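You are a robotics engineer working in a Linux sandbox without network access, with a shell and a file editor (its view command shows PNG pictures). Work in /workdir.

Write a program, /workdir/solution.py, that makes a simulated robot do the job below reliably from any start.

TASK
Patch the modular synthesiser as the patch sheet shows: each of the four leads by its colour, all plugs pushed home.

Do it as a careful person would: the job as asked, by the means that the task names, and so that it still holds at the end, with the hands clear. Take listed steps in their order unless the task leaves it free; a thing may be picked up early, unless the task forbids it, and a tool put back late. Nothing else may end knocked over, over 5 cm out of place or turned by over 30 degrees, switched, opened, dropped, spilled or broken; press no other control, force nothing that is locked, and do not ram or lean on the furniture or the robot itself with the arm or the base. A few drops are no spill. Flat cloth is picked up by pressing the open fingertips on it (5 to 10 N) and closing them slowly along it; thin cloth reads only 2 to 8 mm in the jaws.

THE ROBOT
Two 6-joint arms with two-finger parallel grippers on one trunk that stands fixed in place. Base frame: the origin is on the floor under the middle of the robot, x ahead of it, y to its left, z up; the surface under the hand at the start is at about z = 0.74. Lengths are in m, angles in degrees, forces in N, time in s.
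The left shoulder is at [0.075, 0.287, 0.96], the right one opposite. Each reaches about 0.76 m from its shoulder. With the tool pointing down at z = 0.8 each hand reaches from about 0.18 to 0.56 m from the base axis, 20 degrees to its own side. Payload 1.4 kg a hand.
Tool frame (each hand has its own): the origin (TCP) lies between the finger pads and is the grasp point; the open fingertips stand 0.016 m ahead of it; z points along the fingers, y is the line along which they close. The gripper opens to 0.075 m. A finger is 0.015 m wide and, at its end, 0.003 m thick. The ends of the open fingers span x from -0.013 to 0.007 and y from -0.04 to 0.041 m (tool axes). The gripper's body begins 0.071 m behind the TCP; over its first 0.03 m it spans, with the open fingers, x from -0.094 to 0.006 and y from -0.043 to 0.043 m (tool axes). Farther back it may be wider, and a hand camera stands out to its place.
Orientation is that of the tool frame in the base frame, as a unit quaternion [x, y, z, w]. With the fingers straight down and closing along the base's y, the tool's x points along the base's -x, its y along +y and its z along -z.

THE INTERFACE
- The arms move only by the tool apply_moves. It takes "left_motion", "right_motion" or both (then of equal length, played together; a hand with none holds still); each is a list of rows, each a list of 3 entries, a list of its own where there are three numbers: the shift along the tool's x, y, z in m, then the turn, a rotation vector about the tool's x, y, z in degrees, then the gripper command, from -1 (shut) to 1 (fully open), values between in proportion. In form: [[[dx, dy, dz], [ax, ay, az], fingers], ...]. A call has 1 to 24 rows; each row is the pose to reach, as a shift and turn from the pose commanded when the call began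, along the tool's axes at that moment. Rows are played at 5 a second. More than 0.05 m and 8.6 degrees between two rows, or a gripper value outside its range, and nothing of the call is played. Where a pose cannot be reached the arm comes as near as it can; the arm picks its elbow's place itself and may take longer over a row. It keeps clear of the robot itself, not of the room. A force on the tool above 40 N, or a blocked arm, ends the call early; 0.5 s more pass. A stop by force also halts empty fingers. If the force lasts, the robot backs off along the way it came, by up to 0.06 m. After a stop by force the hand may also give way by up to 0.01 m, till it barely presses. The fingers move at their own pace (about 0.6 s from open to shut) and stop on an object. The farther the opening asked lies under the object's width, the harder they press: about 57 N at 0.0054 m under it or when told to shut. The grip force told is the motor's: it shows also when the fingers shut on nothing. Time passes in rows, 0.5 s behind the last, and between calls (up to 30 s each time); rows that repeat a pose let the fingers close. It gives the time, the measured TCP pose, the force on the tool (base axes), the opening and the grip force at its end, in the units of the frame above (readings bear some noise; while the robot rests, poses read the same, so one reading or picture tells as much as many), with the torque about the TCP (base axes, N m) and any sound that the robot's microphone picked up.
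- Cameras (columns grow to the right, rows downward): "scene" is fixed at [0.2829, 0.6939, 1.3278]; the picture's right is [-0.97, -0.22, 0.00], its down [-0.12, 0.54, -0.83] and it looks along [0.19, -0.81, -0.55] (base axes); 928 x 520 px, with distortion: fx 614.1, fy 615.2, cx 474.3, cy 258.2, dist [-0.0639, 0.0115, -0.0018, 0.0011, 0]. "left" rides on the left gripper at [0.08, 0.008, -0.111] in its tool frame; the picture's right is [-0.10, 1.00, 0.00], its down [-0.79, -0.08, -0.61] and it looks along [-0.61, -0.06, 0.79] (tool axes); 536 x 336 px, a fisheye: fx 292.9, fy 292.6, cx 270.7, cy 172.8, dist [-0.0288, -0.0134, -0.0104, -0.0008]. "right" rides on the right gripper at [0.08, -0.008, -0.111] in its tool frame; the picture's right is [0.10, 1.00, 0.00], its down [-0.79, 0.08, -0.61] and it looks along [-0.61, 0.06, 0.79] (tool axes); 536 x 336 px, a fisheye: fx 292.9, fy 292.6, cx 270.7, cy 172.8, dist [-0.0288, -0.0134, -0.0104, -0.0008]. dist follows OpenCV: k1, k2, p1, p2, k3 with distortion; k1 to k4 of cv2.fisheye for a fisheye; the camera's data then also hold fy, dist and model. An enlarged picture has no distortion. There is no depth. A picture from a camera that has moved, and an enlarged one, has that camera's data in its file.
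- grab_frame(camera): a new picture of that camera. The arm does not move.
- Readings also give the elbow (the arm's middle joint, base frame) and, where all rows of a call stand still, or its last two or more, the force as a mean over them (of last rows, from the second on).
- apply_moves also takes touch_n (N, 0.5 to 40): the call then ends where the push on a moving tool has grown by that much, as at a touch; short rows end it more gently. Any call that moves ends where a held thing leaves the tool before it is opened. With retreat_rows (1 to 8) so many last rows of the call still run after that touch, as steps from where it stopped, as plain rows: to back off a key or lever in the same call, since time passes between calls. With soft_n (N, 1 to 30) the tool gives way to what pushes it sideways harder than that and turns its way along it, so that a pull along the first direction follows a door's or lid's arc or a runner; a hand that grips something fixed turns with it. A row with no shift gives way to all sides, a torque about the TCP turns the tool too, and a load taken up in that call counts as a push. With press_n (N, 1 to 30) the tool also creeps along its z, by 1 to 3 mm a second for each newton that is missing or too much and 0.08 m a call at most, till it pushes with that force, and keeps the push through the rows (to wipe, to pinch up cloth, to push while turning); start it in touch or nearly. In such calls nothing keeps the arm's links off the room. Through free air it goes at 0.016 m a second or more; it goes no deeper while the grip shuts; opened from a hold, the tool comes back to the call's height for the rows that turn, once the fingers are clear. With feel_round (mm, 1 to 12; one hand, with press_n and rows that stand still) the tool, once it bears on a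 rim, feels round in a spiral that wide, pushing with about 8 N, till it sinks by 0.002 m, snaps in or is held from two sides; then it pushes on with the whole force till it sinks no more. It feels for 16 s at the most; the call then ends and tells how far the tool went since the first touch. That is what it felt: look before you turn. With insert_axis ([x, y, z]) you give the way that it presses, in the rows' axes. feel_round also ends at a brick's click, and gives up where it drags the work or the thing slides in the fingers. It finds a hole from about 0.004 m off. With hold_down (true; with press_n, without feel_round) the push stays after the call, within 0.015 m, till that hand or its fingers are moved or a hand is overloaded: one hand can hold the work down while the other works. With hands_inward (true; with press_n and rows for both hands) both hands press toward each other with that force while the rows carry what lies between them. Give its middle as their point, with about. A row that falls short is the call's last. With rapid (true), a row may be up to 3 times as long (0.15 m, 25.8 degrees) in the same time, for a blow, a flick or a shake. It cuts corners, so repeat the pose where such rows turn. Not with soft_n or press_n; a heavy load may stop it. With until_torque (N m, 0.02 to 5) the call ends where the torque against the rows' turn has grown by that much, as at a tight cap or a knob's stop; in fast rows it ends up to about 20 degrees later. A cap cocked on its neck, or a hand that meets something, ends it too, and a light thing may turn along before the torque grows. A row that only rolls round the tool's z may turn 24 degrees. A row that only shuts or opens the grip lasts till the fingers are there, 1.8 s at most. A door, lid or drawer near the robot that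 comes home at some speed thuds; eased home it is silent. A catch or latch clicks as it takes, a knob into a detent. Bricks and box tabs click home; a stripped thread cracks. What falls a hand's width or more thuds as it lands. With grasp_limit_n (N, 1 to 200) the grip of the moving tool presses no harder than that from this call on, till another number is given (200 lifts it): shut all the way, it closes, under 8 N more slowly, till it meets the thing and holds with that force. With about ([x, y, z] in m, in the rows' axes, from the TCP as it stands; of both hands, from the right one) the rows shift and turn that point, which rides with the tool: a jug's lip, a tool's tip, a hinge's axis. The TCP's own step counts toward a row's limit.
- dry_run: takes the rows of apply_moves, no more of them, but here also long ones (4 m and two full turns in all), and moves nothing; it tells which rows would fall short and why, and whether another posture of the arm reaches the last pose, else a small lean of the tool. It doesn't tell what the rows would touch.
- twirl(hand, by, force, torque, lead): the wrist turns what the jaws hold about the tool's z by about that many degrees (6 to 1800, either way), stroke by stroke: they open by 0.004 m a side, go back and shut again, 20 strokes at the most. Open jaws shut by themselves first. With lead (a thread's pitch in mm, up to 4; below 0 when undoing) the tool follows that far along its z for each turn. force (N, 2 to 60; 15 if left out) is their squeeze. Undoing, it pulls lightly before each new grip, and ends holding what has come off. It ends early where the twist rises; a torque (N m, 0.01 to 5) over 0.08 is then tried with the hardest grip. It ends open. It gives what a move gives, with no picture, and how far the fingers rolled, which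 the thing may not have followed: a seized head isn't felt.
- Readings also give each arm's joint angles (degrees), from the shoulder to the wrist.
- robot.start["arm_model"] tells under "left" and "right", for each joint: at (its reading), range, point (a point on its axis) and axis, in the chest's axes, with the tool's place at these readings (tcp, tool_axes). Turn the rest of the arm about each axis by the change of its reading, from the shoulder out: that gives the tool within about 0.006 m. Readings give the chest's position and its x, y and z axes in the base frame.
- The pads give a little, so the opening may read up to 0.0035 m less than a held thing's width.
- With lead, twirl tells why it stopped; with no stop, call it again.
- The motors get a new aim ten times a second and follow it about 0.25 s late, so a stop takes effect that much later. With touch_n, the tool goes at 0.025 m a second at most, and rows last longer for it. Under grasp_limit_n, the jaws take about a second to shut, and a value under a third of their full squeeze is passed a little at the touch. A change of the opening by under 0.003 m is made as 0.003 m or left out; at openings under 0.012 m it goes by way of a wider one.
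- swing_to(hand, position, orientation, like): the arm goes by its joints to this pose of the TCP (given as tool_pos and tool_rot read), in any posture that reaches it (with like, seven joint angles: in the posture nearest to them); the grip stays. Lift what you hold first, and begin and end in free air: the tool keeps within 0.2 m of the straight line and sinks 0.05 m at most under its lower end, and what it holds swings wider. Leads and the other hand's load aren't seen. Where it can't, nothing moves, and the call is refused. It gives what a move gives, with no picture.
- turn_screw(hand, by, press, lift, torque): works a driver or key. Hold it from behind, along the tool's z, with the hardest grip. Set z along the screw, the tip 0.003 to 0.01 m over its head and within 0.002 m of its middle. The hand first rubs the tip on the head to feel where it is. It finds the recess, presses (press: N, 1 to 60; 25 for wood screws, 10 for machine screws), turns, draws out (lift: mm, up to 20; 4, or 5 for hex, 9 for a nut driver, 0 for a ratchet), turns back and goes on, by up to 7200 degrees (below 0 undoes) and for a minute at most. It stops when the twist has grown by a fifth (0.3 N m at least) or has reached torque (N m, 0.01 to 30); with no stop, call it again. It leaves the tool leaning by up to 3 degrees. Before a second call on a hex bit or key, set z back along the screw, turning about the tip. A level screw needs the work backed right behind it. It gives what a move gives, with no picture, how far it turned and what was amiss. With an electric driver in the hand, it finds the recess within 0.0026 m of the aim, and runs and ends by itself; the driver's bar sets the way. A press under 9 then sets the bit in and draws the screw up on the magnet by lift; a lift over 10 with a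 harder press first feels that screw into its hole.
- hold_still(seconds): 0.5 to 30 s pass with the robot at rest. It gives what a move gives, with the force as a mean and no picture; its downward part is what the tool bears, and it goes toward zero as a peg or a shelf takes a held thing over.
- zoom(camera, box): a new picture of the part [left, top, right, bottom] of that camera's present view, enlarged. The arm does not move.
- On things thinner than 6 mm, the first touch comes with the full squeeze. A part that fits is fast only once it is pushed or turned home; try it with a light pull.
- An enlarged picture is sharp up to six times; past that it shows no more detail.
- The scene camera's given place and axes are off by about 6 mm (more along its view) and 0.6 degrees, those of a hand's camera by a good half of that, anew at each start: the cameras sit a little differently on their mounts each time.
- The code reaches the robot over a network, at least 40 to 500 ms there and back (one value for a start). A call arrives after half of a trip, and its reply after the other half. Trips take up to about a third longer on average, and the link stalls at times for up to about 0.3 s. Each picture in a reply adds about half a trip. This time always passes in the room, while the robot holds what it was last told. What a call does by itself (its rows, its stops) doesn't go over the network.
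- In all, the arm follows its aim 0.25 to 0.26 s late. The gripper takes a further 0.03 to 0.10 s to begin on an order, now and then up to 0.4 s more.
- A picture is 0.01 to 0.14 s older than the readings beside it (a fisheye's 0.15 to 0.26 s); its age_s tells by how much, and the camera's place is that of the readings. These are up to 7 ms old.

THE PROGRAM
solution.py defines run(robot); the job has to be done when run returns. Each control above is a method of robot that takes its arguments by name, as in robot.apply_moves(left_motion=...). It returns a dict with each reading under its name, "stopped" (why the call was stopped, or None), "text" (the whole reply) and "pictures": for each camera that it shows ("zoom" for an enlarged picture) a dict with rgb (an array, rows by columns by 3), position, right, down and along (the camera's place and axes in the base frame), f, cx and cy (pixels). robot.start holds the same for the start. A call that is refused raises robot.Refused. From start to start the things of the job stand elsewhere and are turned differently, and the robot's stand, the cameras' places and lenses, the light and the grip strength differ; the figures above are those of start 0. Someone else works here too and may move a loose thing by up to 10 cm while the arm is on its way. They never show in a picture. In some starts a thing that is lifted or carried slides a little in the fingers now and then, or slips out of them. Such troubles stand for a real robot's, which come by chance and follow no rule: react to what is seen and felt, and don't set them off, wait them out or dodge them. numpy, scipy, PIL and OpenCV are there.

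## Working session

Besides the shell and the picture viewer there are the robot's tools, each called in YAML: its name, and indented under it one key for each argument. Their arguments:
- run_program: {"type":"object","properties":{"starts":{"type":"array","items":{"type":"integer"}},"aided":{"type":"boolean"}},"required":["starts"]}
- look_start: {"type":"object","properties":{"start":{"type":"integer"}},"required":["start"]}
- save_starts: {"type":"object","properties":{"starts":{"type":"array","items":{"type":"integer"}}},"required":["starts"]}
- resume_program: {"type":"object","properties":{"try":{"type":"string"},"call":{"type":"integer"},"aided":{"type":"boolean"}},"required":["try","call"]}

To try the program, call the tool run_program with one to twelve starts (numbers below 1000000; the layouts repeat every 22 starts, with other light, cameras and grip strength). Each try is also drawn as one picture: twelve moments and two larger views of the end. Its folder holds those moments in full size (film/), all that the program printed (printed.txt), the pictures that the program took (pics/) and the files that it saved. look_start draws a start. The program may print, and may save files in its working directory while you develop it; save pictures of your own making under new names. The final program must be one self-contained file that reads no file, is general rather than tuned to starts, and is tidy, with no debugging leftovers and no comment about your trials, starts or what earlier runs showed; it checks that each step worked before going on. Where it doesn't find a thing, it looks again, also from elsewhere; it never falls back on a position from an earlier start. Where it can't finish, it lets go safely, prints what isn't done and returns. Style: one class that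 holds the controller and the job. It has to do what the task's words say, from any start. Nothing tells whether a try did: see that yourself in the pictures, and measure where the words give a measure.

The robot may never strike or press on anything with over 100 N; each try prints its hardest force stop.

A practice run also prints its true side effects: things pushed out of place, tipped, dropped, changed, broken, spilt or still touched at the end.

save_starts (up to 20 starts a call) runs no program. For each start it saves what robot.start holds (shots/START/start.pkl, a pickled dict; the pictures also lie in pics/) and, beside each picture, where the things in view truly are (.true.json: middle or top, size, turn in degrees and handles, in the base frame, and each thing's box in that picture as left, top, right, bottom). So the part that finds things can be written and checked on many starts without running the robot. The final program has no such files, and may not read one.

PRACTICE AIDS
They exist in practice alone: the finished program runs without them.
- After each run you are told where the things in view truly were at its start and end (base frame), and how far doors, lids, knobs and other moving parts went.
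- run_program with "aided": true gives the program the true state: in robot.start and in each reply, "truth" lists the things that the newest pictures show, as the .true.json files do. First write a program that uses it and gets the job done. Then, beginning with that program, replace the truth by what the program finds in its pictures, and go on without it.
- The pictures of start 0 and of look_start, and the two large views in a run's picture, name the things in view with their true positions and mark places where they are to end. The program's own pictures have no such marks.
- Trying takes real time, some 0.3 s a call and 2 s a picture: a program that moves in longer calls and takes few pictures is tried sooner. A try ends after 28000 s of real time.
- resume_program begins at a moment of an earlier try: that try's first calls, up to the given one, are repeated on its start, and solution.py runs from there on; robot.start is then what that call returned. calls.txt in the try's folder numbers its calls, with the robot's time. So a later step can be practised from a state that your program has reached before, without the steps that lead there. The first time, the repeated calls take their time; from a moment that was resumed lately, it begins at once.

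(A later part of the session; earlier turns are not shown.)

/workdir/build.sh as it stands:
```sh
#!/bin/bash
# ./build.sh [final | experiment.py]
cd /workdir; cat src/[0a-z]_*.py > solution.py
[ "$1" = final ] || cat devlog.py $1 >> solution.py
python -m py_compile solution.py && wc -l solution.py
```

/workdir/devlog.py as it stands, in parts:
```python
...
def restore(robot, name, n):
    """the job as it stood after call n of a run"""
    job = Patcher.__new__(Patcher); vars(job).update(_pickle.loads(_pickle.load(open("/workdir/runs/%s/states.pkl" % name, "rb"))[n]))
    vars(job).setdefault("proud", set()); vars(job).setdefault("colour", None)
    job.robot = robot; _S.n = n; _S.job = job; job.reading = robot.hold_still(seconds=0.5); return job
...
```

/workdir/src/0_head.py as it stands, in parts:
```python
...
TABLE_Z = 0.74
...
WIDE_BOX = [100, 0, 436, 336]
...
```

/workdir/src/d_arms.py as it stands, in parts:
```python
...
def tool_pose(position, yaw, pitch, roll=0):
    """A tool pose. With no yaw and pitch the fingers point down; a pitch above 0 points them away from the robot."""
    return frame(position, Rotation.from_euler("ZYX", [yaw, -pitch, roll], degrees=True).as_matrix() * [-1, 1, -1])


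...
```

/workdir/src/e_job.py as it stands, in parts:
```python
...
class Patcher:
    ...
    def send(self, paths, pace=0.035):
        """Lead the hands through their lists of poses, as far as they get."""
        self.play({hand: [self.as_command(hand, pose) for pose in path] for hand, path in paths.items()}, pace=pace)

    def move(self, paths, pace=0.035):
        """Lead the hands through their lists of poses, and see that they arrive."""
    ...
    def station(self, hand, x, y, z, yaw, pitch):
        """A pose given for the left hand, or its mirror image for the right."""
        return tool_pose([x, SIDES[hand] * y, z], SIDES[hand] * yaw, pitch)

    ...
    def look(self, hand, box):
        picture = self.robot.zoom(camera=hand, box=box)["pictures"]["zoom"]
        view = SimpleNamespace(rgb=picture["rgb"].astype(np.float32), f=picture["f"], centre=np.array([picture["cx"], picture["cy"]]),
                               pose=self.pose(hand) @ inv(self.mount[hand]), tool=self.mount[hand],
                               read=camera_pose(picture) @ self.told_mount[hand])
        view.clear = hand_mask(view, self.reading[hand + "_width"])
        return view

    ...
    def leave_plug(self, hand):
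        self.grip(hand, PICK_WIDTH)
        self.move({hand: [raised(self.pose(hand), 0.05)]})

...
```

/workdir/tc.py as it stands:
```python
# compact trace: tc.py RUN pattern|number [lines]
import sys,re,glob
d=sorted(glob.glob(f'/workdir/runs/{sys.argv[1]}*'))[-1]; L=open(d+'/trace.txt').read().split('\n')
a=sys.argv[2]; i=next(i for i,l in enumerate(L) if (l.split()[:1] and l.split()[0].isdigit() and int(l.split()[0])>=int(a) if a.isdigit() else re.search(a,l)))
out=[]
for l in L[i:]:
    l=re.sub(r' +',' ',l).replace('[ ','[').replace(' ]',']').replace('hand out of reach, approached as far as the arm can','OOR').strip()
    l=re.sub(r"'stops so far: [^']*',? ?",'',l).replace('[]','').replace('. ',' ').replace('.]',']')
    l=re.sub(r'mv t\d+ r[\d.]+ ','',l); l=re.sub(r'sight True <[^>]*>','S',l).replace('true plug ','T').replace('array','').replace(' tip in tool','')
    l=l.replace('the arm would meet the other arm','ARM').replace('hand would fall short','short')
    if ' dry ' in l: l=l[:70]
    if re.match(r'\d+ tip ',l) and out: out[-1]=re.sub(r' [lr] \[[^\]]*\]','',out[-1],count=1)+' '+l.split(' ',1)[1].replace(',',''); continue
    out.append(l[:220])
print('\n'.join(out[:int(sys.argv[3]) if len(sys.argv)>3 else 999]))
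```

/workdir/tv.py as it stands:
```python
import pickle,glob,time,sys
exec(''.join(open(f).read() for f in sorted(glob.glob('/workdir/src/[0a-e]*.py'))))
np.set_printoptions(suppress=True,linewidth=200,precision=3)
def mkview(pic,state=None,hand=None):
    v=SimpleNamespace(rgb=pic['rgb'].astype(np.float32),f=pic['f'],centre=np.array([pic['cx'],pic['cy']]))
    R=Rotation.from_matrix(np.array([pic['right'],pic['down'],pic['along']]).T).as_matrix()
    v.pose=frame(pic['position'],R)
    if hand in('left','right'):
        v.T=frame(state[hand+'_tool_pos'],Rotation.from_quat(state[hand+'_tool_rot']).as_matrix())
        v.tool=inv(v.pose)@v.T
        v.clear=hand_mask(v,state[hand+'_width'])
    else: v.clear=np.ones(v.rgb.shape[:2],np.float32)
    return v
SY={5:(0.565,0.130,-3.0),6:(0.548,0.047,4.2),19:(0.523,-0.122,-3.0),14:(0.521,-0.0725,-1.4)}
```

```bash
cd /workdir; python sm.py 026 | cut -c1-330
```

```text
026_start128
 R@20 Us rC rC rP lP | r@123 t1 h1 e0 n3 19/0.0 ok . g0.0 | l@147 t1 h1 e0 n1 12/0 ok . g-0.1 
 B@170 Us lC lC g rC g | l@259 t1 h1 e0 n6 19/2.0 ok . g0.0 | r@292 t1 h1 e0 n2 16/0 ok . g0.1 
 Y@318 rC lC g! lC g! lC g! lC g! lC g! lC g!  [509 take_plug RuntimeError('the left hand got no hold of a yellow plug')] 
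 Y@510 U rC rC g lC g! lC g! lC g | r@644 t0 h1 e0 n5 19/4.0 ok . g-0.3 | l@680 t1 h1 e0 n3 19/0.0 ok . g0.2 
 G@713 lC rP lC g | l@782 t1 h1 e0 n2 16/0 ok . g-0.2 | r@809 t1 h1 e0 n14 22/3.5 ok . g0.0 
026_start129
 R@20 Us rC  STOP@75 rC! lC rC g! rP  [213 survey RuntimeError('a red plug is not to be seen on the table')]  [216 play Refused('1.0026666666666668 is not a number from -1 to 1')] 
026_start133
 R@20 Us rC rC g lC! d lC g | r@111 t1 h1 e0 n2 16/0 ok . g-0.1 | l@136 t0 h1 e0 n7 19/0.0 ok . g-0.0 
 B@167  STOP@189  [212 survey RuntimeError('the left hand did not get where it was sent')] 
 B@213 Us  [258 survey RuntimeError('the left hand did not get where it was sent')] 
 B@259  STOP@281  STOP@303 rC! rC g  [358 survey RuntimeError('a blue plug is not to be seen on the table')] 
 B@361 U lC rC g lC! d lC! d lC! d lC! d lC! d lC! d lC! d  [513 take_plug RuntimeError('the left hand got no hold of a blue plug')] 
 B@516 U rC  THUD@560  THUD@561  [586 survey RuntimeError('a blue plug is not to be seen on the table')]  [587 play Refused('1.0026666666666668 is not a number from -1 to 1')] 
026_start134
 R@21 U rC rP lC g  LEAN!@114 | r@117 t1 h1 e0 n3 19/0.0 ok . g-0.1 | l@149 t0 h1 e0 n3 19/0.0 ok . g0.1 
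 B@174 U rC rC g lC g | r@285 t0 h1 e0 n2 16/0 ok . g0.0 | l@310 t1 h1 e0 n1 12/0 ok . g0.1 
 Y@331 rC lC g rC! d rC g | r@411 t0 h1 e0 n7 19/0.0 ok . g-0.1 | l@439 t0 h1 e0 n2 16/0 ok . g0.2 
 G@465 lC! lC rC g lC! d lC! d lC! d lC! d lC! d lC! d lC! d  [625 take_plug RuntimeError('the left hand got no hold of a green plug')] 
 G@628 U rC lP rC g | l@718 t1 h1 e0 n3 19/0.0 ok . g-0.1 | r@742 t1 h1 e0 n3 19/0.0 ok . g0.0 
026_start139
 R@20 U lC rC g lC! d lC! d  [112 survey RuntimeError('a red plug is not to be seen on the table')] 
 R@115 U rC lC g rC g | l@214 t1 h1 e0 n2 16/0 ok . g0.0 | r@245 t1 h1 e0 n3 19/0.0 ok . g-0.1 
 B@268 Us lC lP rC g! rC g | l@375 t0 h1 e0 n2 16/0 ok . g-0.1 | r@400 t1 h1 e0 n1 12/0 ok . g-0.1 
 Y@425 Us lC lC g rC! d rC g | r@520 t1 h1 e3 n34 29/-3.5 NO LEAN!@582  t1 h2 e0 n34 29/-3.5 NO LEAN!@643  t1 h4 e3 n34 29/-3.5 NO [816 seat RuntimeError('a plug does not go into its jack')]  THUD@818 
 Y@819 U rC rP lC g | r@896 t0 h1 e0 n1 12/0 ok . g-0.1 | l@918 t14 h2 e0 n3 19/0.0 ok . g0.4 
 G@968 Us lC rC g! rP lC g | l@1075 t0 h1 e0 n15 22/0.0 ok . g-0.1 | r@1113 t0 h1 e0 n2 16/0 ok . g0.1 
026_start145
 R@20 Us rC rC! lC rC rP  [199 survey RuntimeError('a red plug is not to be seen on the table')] 
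 R@202 U lC lP rC! d  [320 survey RuntimeError('a red plug is not to be seen on the table')] 
 R@323 lC g  [406 survey RuntimeError('a red plug is not to be seen on the table')] 
 R@409 U rC! lC! rC lC g  [580 survey RuntimeError('a red plug is not to be seen on the table')] 
 R@583 rC g  [664 survey RuntimeError('a red plug is not to be seen on the table')] 
 R@667 U lC lC g! lP rC! d rC! d  [806 survey RuntimeError('a red plug is not to be seen on the table')]  THUD@809 
 B@809 Us lC lC g rC! d rC! d  [891 survey RuntimeError('a blue plug is not to be seen on the table')]  THUD@894 
 B@894  [919 survey RuntimeError('a blue plug is not to be seen on the table')] 
 B@920  [945 survey RuntimeError('a blue plug is not to be seen on the table')] 
 B@946  [972 survey RuntimeError('a blue plug is not to be seen on the table')] 
 B@973  [999 survey RuntimeError('a blue plug is not to be seen on the table')] 
 B@1000  [1026 survey RuntimeError('a blue plug is not to be seen on the table')] 
 Y@1027 rC lP rC g | r@1104 t0 h1 e0 n2 16/0 ok . g-0.2 | l@1125 t1 h1 e0 n3 19/0.0 ok . g0.1 
 G@1152 Us lC rC g lC g  LEAN!@1244 | l@1247 LEAN!@1276  t20 h2 e0 n34 29/-3.5 NO t20 h3 e0 n34 29/-3.5 NO t20 h4 e3 n34 29/-3.5 NO t20 h5 e6 [1500 play AssertionError()] 
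```

```bash
cd /workdir && python tc.py 026_start145 40 75 | grep -v dry | cut -c1-170; python rv.py 026_start145 4 330 50-130
```

```text
40 4 r [363.9 105.4 759.1] [-10 0.4 2.1] F[0.3 0.8 2.1] w9.2 g58
41 inspect True [27.1 -0.3 10.4] axis -0.7 0.3
41 < shut_on True
41 < pick True
41 > pull_up right 0.0440
42 2 l [303.9 361.3 971.2] [2.7 -3.4 -2.1] F[-0.6 0.8 -1.1] w75.0 g0
43 3 r [365.2 105.3 795.1] [-10 0.4 2.2] F[2.2 0 -0.8] w9.2 g58
44 24 r [444.9 78.5 852.4] [3.7 22.6 1.6] F[-5.2 -3.8 -8.2] w9.2 g59
45 24 r [460.2 67.1 1047.7] [-1.4 44.7 8.9] F[4.8 4.3 1.9] w9.2 g58
46 13 r [460.2 47.9 1126.8] [-3.3 55.8 11.4] F[1.4 0.5 -0.5] w9.2 g58
47 4 r [459.6 44.8 1146.5] [-4.4 58.5 12.6] F[0.5 0.2 -0.7] w9.2 g58
47 > lay_out right arr
48 3 l [304.2 401 970.5] [2.7 -3.4 -2.2] F[-0.8 -1.1 -1.2] w75.0 g0
49 24 r [268.7 74.9 1031] [52.1 40 6.3] F[1.4 1.7 1] w9.2 g58
50 24 r [292.6 -122.9 795.2] [54.3 22.6 1.9] F[-0.5 0 1.8] w9.2 g58
51 2 r [294.8 -126.6 782.1] [54.5 22.8 1.7] F[-0.1 -0.3 1.5] w9.2 g59
51 > leave_plug right
52 2 r [294 -127.1 781.4] [54.4 22.7 1.7] F[-0.2 -0.6 1.1] w22.1 g0
53 3 r [290.5 -129 831.1] [54.4 22.6 1.8] F[0.4 0.4 0.9] w22.1 g0
53 > find_panel
54 10 l [387.9 128.9 996.5] [-7.4 23 -1.8] F[-2.6 2 -1.3] w75.0 g0 r [391.7 -106.2 1002.4] [3.6 26.3 4.6] F[-0.6 -0.4 -0.6] w22.1 g0
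56 < find_panel [[_,<[-58.8 -95 390.6] h63>],[_,<[108.5 -90.6 392.5] h124>]]
56 > take_plug right
56 > survey
57 6 l [330.3 126 1001.5] [2.7 -1.8 -1.3] F[-0.5 -0.6 0.7] w75.0 g0 r [334.8 -107.3 999.3] [-5.1 -0.8 1.5] F[-1 -0.9 0.5] w22.1 g0
59 < survey [[<[259 33 745.1] h-84>,<[234.5 -91.9 745.1] h-55>],[_,_]]
60 5 l [309.6 245.3 971.3] [3 -4.6 -1.6] F[1 -0.9 0.2] w75.0 g0
60 > pick right <[234.5 -91.9 745.1] h-55> carrying_grasp
62 13 r [252.4 -94.6 797.9] [-59.7 -12.5 1] F[-0.3 -0.5 0.3] w60.2 g0
63 plug_near <[234.9 -101.6 746.6] h-19> err [-5.7 -7.9 -4.5] 8 tilt -0.4 true 63
65 7 r [261 -96.5 774.6] [-25.2 -23.8 -0.6] F[0.2 -1 0.5] w34.2 g0
66 plug_near <[234.9 -101.6 746.6] h-19> err [-6.7 -1.9 -3.5] 4 tilt -0.4 true 40
68 2 r [260.1 -95.1 772.3] [-24.7 -23.4 -0.6] F[0.2 -0.2 2.3] w22.4 g1
69 4 r [261.1 -92 768.5] [-25 -24.4 0.1] F[2 -1.4 12.1] w22.7 g3
69 > shut_on right <[234.9 -101.6 746.6] h-19>
70 4 r [255.1 -94.3 756.6] [-25.1 -24.7 -1.3] F[2 0.5 4.5] w2.2 g58
70 > leave_plug right
71 2 r [258 -91 757.2] [-24.6 -24.3 0.3] F[-0.9 0.7 4.2] w22.1 g0
72 3 r [254.4 -92 808.4] [-24.5 -24.6 0.2] F[0.1 0.5 -0.4] w22.1 g0
72 < shut_on False
72 < pick False
72 > survey
73 7 l [330.9 124.7 1001.4] [2.7 -2.1 -1.6] F[0.3 -0.7 0.3] w75.0 g0 r [333 -108.2 998.1] [-5.5 -1.1 1.7] F[2.3 1.1 1.1] w22.1 g0
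76 4 l [376.9 203.3 968.8] [2.8 6.2 -1.6] F[2.8 -0.7 1] w75.0 g0 r [384.3 -185.8 968.1] [-5.8 9.1 2.4] F[0.7 0.4 1.1] w22.1 g0
79 5 l [326.9 301.2 978.9] [2.8 -3.1 -2] F[1 0.2 -0.2] w75.0 g0 r [339.7 -290 975.4] [-5.8 -0.1 0.6] F[-0.7 0.4 -1.7] w22.1 g0
82 8 l [379.4 100.6 959.3] [-7.3 9.9 -1.7] F[-1.3 1 -0.6] w75.0 g0 r [381.3 -78 961.6] [4.3 13.4 3] F[-0.8 -1.4 0.2] w22.1 g0
85 7 l [427.5 288.7 967.2] [3 23.3 -2.3] F[-0.4 -0.6 -0.8] w75.0 g0 r [437.3 -271.4 971.7] [-6.6 26.3 4.1] F[1 -0.8 -0.4] w22.1 g0
88 8 l [291.1 107.3 932.4] [2.9 -13.8 -0.9] F[0 -0.8 -0.5] w75.0 g0 r [294.5 -87.5 928.5] [-5.4 -10.9 0.5] F[-0.5 -0.2 0] w22.1 g0
91 6 l [339 99.5 971.7] [-21.4 -1.8 -2] F[-1.3 1.4 -0.7] w75.0 g0 r [343.3 -80.3 972.3] [18.9 1.4 1.2] F[-0.9 -1.4 -0.6] w22.1 g0 ['the right forearm leant on something, 
93 < survey [[<[251.6 62.2 745.2] h-83>],[_,_,_,_]]
94 6 r [319.7 -227.7 969.4] [-5.5 -1.8 0.7] F[1 0.2 -0.1] w75.0 g0
94 > pick left <[251.6 62.2 745.2] h-83> carrying_grasp
96 13 l [255.6 56.1 796.7] [-80.3 0.3 -2.5] F[0 -0.1 0.6] w59.9 g0
97 plug_near <[251.5 60.1 746.3] h-83> err [-4.3 -4.8 1.3] 178 tilt -0.2 true 0
99 5 l [254.3 52.5 772.9] [-80.3 0.1 -2.4] F[0.5 -0.2 -0.1] w33.9 g0
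100 plug_near <[251.6 60.2 747.3] h-83> err [-4.3 -4.8 2.1] 178 tilt -1.1 true 0
102 2 l [254.2 53.7 768.6] [-80.4 -0.3 -2.7] F[0.2 0.8 0.1] w22.1 g0
103 3 l [255.6 52.7 756.5] [-80.3 0.1 -2.1] F[-0.7 -0.5 5.1] w22.1 g0
103 > shut_on left <[251.6 60.2 747.3] h-83>
104 4 l [253.8 52.6 756.5] [-80.3 -0.1 -2.5] F[-1 0.8 3.8] w9.5 g58
105 inspect True [28 0.2 10.2] axis -1.0 0.1
105 < shut_on True
105 < pick True
105 > resting_pose left right arr
105 < resting_pose <[264.7 -84.2 757.4] h165>
105 > set_down left <[264.7 -84.2 757.4] h165>
106 5 r [321.6 -343.3 968.3] [-5.5 -0.8 0.5] F[-0.5 0.1 -0.4] w75.0 g0
107 15 l [271.1 -75.7 773.1] [-12.4 -9.1 -0.8] F[0.4 -0.9 0] w9.2 g58
108 4 l [271.1 -77 762.2] [-12.1 -9.3 -0.6] F[-0.6 1.9 3.5] w9.2 g58
108 < set_down <[249.6 -79.6 748.4] h-15>
108 > leave_plug left
109 2 l [271.4 -75.5 762] [-11.7 -9.6 0.2] F[-0.9 1.9 2.4] w22.1 g0
110 3 l [272.5 -74.2 807.1] [-11.7 -9.7 0.3] F[-0.4 0.2 -0.4] w22.1 g0
110 > survey
111 10 l [330.1 123.3 1000.5] [3 -2.3 -1.4] F[2.7 -1.6 0.9] w22.1 g0 r [335.3 -109.8 1002.1] [-5.4 -0.7 1.7] F[-1.8 -1.1 -1] w75.0 g0
[55, 56, 58, 59, 63, 66, 74, 75, 77, 78, 80, 81, 83, 84, 86, 87, 89, 90, 92, 93, 97, 100, 105, 112, 113, 115, 116, 118, 119, 121, 122, 124, 125, 127, 128, 130]
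```

View /workdir/view/m.png

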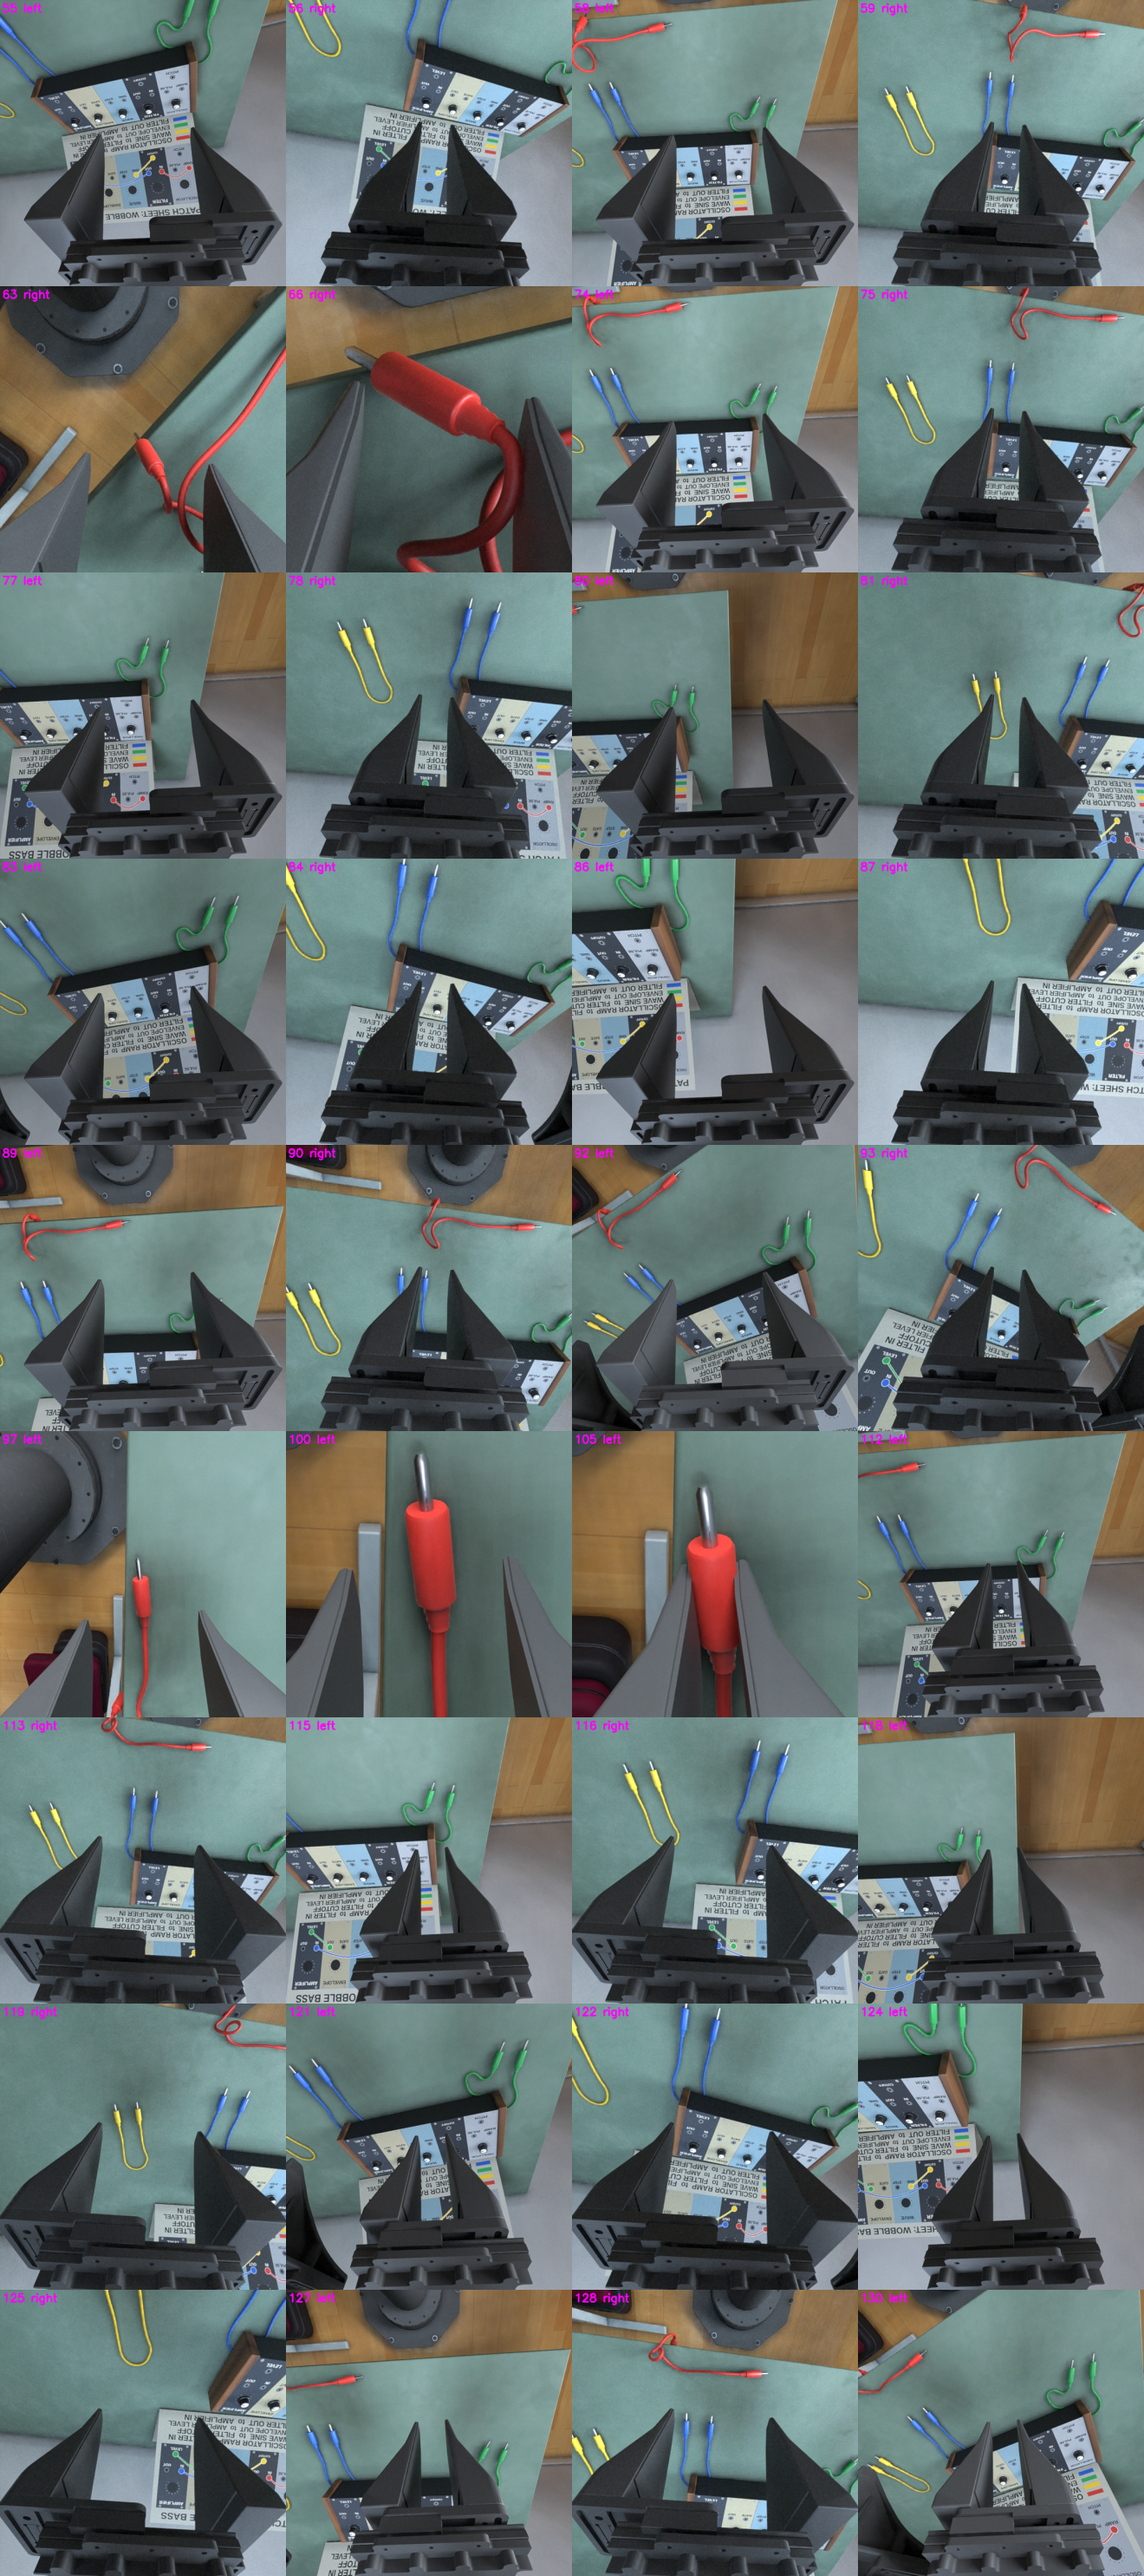

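```bash
cd /workdir && cat > x4.py <<'E'

def experiment(robot):
    j = restore(robot, "026_start145", 47)
    hand="right"
    def shot():
        j.look("left", WIDE_BOX)
        print([(np.round(np.array(t['centre'])*1e3).tolist(), t['tilt'], t['yaw']+90) for t in _S.truth if t['name']=='red patch plug'])
    j.move({"left": [tool_pose([0.42, 0.36, 0.97], -100, 55)]})
    x, y = 0.3, 0.13
    shot()
    for back, height, pitch in ((0.25, 0.37, 55), (0.25, 0.31, 45), (0.14, 0.26, 30), (0.06, 0.17, 20), (0.01, 0.09, 20), (0, 0.038, 20)):
        j.send({hand: [j.station(hand, x - 0.08 * back, y - back, TABLE_Z + height, -60, pitch)]}, 0.015); shot()
    del j.held[hand]; j.leave_plug(hand); shot()
E
./build.sh x4.py; cat > last.py <<'E'
# last.py RUN N COLS W [flip]: the last N zooms of a run
import cv2,glob,numpy as np,sys
d=sorted(glob.glob('/workdir/runs/%s*'%sys.argv[1]))[-1]; n,c,w=map(int,sys.argv[2:5])
fs=sorted(glob.glob(d+'/pics/*zoom.png'),key=lambda f:int(f.split('/')[-1].split('_')[0]))[-n:]
ims=[cv2.imread(f) for f in fs]; ims=[cv2.resize(i[::-1,::-1] if len(sys.argv)>5 else i,(w,w*ims[0].shape[0]//ims[0].shape[1]),interpolation=cv2.INTER_AREA) for i in ims]
while len(ims)%c: ims.append(ims[0]*0)
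cv2.imwrite('/workdir/view/m.png',np.vstack([np.hstack(ims[i:i+c]) for i in range(0,len(ims),c)]))
E
```

```text
1624 solution.py
```

resume_program:
  try: "026_start145"
  call: 47
  aided: true

```text
start 145: the program ran to its end; ended at 76 s after 3 calls; force stops 0; side effects: ms red lead b is still touched; picture: runs/027_start145/film.png
truly, at the start (base frame, m): red synthesiser lead middle [0.456, 0.112, 0.743]; red patch plug middle [0.366, 0.14, 0.745], turned -94.0 degrees; red patch plug middle [0.363, 0.096, 0.745], turned -94.0 degrees; yellow synthesiser lead middle [0.514, -0.3, 0.743]; yellow patch plug middle [0.42, -0.3, 0.745], turned -77.0 degrees; yellow patch plug middle [0.43, -0.342, 0.745], turned -77.0 degrees; green synthesiser lead middle [0.484, 0.191, 0.742]; green patch plug middle [0.428, 0.235, 0.745], turned -104.0 degrees; green patch plug middle [0.417, 0.192, 0.745], turned -104.0 degrees; blue synthesiser lead middle [0.463, -0.117, 0.743]; blue patch plug middle [0.372, -0.096, 0.745], turned -90.0 degrees; blue patch plug middle [0.372, -0.14, 0.745], turned -90.0 degrees; amplifier knob middle [0.571, -0.083, 0.805], turned to -0.0 degrees (shut -135.0, open 135.0); oscillator knob middle [0.571, 0.157, 0.805], turned to -0.0 degrees (shut -135.0, open 135.0); filter knob middle [0.571, 0.097, 0.805], turned to -0.0 degrees (shut -135.0, open 135.0); wave knob middle [0.571, 0.037, 0.805], turned to -0.0 degrees (shut -135.0, open 135.0)
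truly, at the end (base frame, m): red synthesiser lead middle [0.522, 0.035, 1.045]; red patch plug middle [0.52, 0.058, 0.897], turned 169.0 degrees; red patch plug middle [0.47, 0.041, 1.13], turned -81.0 degrees; yellow synthesiser lead middle [0.514, -0.3, 0.743]; yellow patch plug middle [0.42, -0.3, 0.745], turned -77.0 degrees; yellow patch plug middle [0.43, -0.342, 0.745], turned -77.0 degrees; green synthesiser lead middle [0.484, 0.191, 0.742]; green patch plug middle [0.428, 0.235, 0.745], turned -104.0 degrees; green patch plug middle [0.421, 0.197, 0.745], turned -111.0 degrees; blue synthesiser lead middle [0.463, -0.117, 0.743]; blue patch plug middle [0.372, -0.096, 0.745], turned -90.0 degrees; blue patch plug middle [0.372, -0.14, 0.745], turned -90.0 degrees; oscillator knob middle [0.571, 0.157, 0.805], turned to -0.0 degrees (shut -135.0, open 135.0); wave knob middle [0.571, 0.037, 0.805], turned to -0.0 degrees (shut -135.0, open 135.0); filter knob middle [0.571, 0.097, 0.805], turned to -0.0 degrees (shut -135.0, open 135.0); envelope knob middle [0.571, -0.023, 0.805], turned to -0.0 degrees (shut -135.0, open 135.0)
truly, parts that move: amplifier knob turns from -135 (shut) to 135 (open) degrees: -0 at the start, -0 to -0 on the way, -0 at the end; oscillator knob turns from -135 (shut) to 135 (open) degrees: -0 at the start, -0 to -0 on the way, -0 at the end; filter knob turns from -135 (shut) to 135 (open) degrees: -0 at the start, -0 to -0 on the way, -0 at the end; wave knob turns from -135 (shut) to 135 (open) degrees: -0 at the start, -0 to -0 on the way, -0 at the end; envelope knob turns from -135 (shut) to 135 (open) degrees: 0 at the start, 0 to 0 on the way, -0 at the end
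FAILED RuntimeError('the left hand did not get where it was sent')
calls 50 real 122
```

```bash
cd /workdir && python last.py 027 8 4 340 flip
```

```text
Traceback (most recent call last):
  File "/workdir/last.py", line 7, in <module>
    cv2.imwrite('/workdir/view/m.png',np.vstack([np.hstack(ims[i:i+c]) for i in range(0,len(ims),c)]))
                                      ~~~~~~~~~^^^^^^^^^^^^^^^^^^^^^^^^^^^^^^^^^^^^^^^^^^^^^^^^^^^^^^
ValueError: need at least one array to concatenate
```

View /workdir/view/m.png

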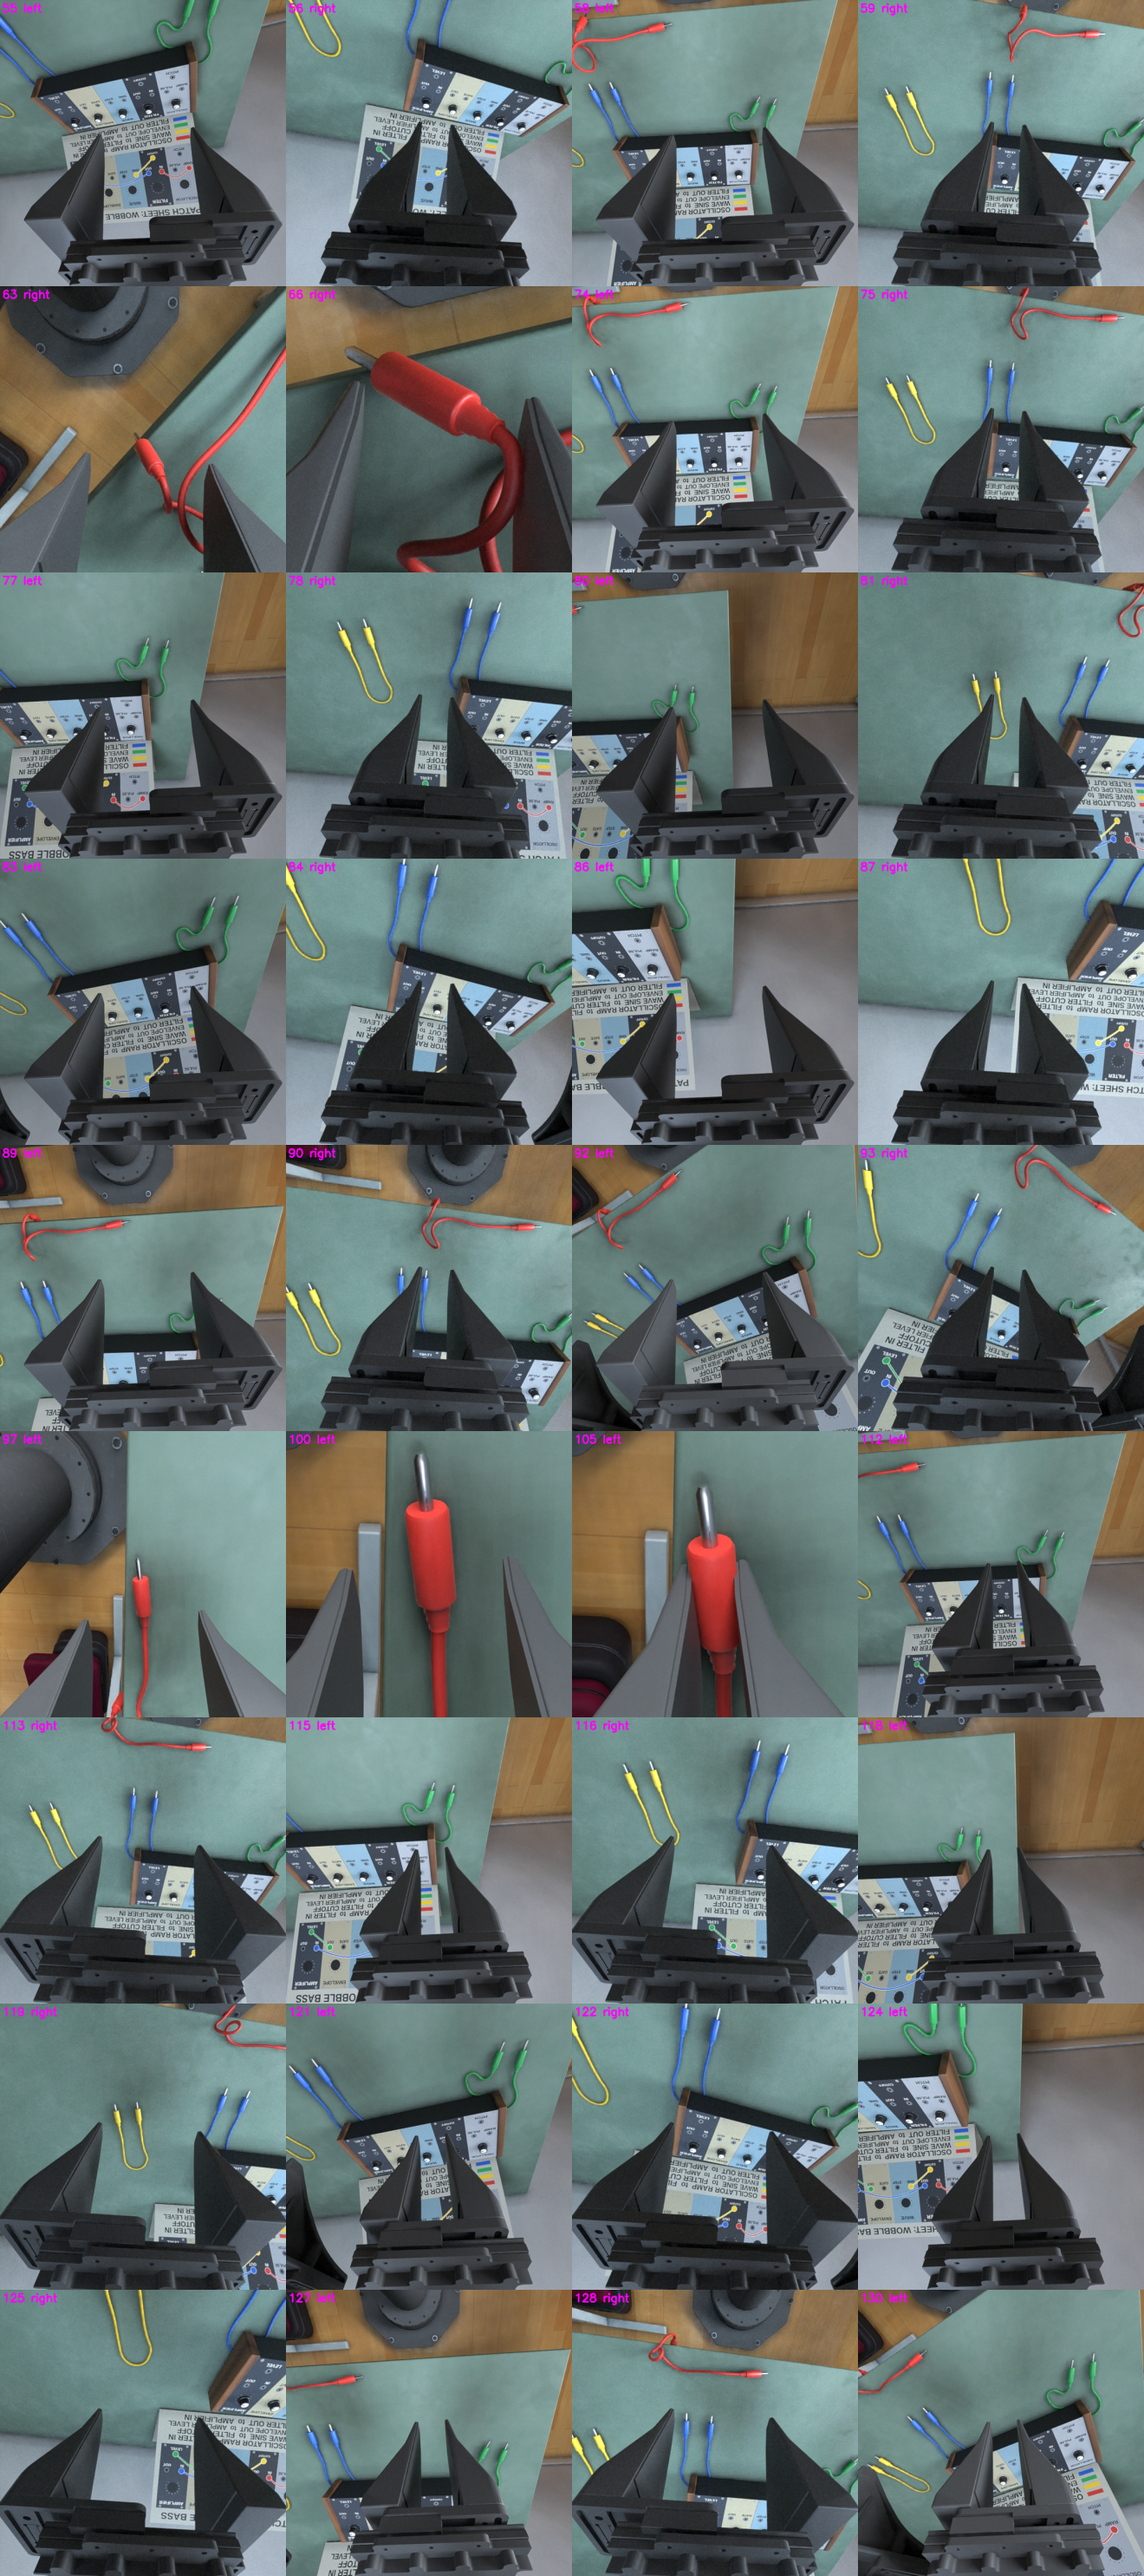

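```bash
cd /workdir && rm -f view/m.png && sed -i 's/j.move({"left": \[tool_pose(\[0.42, 0.36, 0.97\], -100, 55)\]})/j.send({"left": [tool_pose([0.3, 0.36, 0.95], -78, 66)]})/' x4.py && ./build.sh x4.py
```

```text
1624 solution.py
```

resume_program:
  try: "026_start145"
  call: 47
  aided: true

```text
start 145: the program ran to its end; ended at 102 s after 19 calls; force stops 0; side effects: none; picture: runs/028_start145/film.png
truly, at the start (base frame, m): red synthesiser lead middle [0.456, 0.112, 0.743]; red patch plug middle [0.366, 0.14, 0.745], turned -94.0 degrees; red patch plug middle [0.363, 0.096, 0.745], turned -94.0 degrees; yellow synthesiser lead middle [0.514, -0.3, 0.743]; yellow patch plug middle [0.42, -0.3, 0.745], turned -77.0 degrees; yellow patch plug middle [0.43, -0.342, 0.745], turned -77.0 degrees; green synthesiser lead middle [0.484, 0.191, 0.742]; green patch plug middle [0.428, 0.235, 0.745], turned -104.0 degrees; green patch plug middle [0.417, 0.192, 0.745], turned -104.0 degrees; blue synthesiser lead middle [0.463, -0.117, 0.743]; blue patch plug middle [0.372, -0.096, 0.745], turned -90.0 degrees; blue patch plug middle [0.372, -0.14, 0.745], turned -90.0 degrees; amplifier knob middle [0.571, -0.083, 0.805], turned to -0.0 degrees (shut -135.0, open 135.0); oscillator knob middle [0.571, 0.157, 0.805], turned to -0.0 degrees (shut -135.0, open 135.0); filter knob middle [0.571, 0.097, 0.805], turned to -0.0 degrees (shut -135.0, open 135.0); wave knob middle [0.571, 0.037, 0.805], turned to -0.0 degrees (shut -135.0, open 135.0)
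truly, at the end (base frame, m): red synthesiser lead middle [0.39, -0.037, 0.749]; red patch plug middle [0.362, 0.078, 0.745], turned -155.0 degrees; red patch plug middle [0.309, -0.097, 0.749], turned -34.0 degrees; yellow synthesiser lead middle [0.514, -0.3, 0.743]; yellow patch plug middle [0.42, -0.3, 0.745], turned -77.0 degrees; yellow patch plug middle [0.43, -0.342, 0.745], turned -77.0 degrees; green synthesiser lead middle [0.484, 0.191, 0.742]; green patch plug middle [0.428, 0.235, 0.745], turned -104.0 degrees; green patch plug middle [0.421, 0.197, 0.745], turned -111.0 degrees; blue synthesiser lead middle [0.463, -0.117, 0.743]; blue patch plug middle [0.372, -0.096, 0.745], turned -90.0 degrees; blue patch plug middle [0.372, -0.14, 0.745], turned -90.0 degrees; amplifier knob middle [0.571, -0.083, 0.805], turned to -0.0 degrees (shut -135.0, open 135.0); envelope knob middle [0.571, -0.023, 0.805], turned to -0.0 degrees (shut -135.0, open 135.0); modular synthesiser middle [0.549, 0.037, 0.77], turned -90.0 degrees; wave knob middle [0.571, 0.037, 0.805], turned to -0.0 degrees (shut -135.0, open 135.0)
truly, parts that move: amplifier knob turns from -135 (shut) to 135 (open) degrees: -0 at the start, -0 to -0 on the way, -0 at the end; oscillator knob turns from -135 (shut) to 135 (open) degrees: -0 at the start, -0 to -0 on the way, -0 at the end; filter knob turns from -135 (shut) to 135 (open) degrees: -0 at the start, -0 to -0 on the way, -0 at the end; wave knob turns from -135 (shut) to 135 (open) degrees: -0 at the start, -0 to -0 on the way, -0 at the end; envelope knob turns from -135 (shut) to 135 (open) degrees: -0 at the start, -0 to -0 on the way, -0 at the end
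[([520.0, 57.0, 897.0], 7, 259.0), ([470.0, 41.0, 1131.0], 32, 9.0)]
[([298.0, 181.0, 894.0], 29, -63.0), ([290.0, 131.0, 1098.0], 36, 60.0)]
[([361.0, 156.0, 876.0], 6, -80.0), ([291.0, 137.0, 1079.0], 39, 60.0)]
[([370.0, 95.0, 763.0], 13, -64.0), ([295.0, 21.0, 986.0], 60, 61.0)]
[([368.0, 84.0, 748.0], 74, -90.0), ([300.0, -59.0, 900.0], 69, 61.0)]
[([365.0, 82.0, 745.0], 90, -83.0), ([306.0, -109.0, 819.0], 69, 61.0)]
[([360.0, 78.0, 745.0], 90, -67.0), ([308.0, -119.0, 766.0], 69, 61.0)]
[([362.0, 78.0, 745.0], 90, -65.0), ([309.0, -97.0, 749.0], 72, 56.0)]
calls 66 real 84
```

```bash
cd /workdir && python last.py 028 8 4 340 flip
```

```text
(no output)
```

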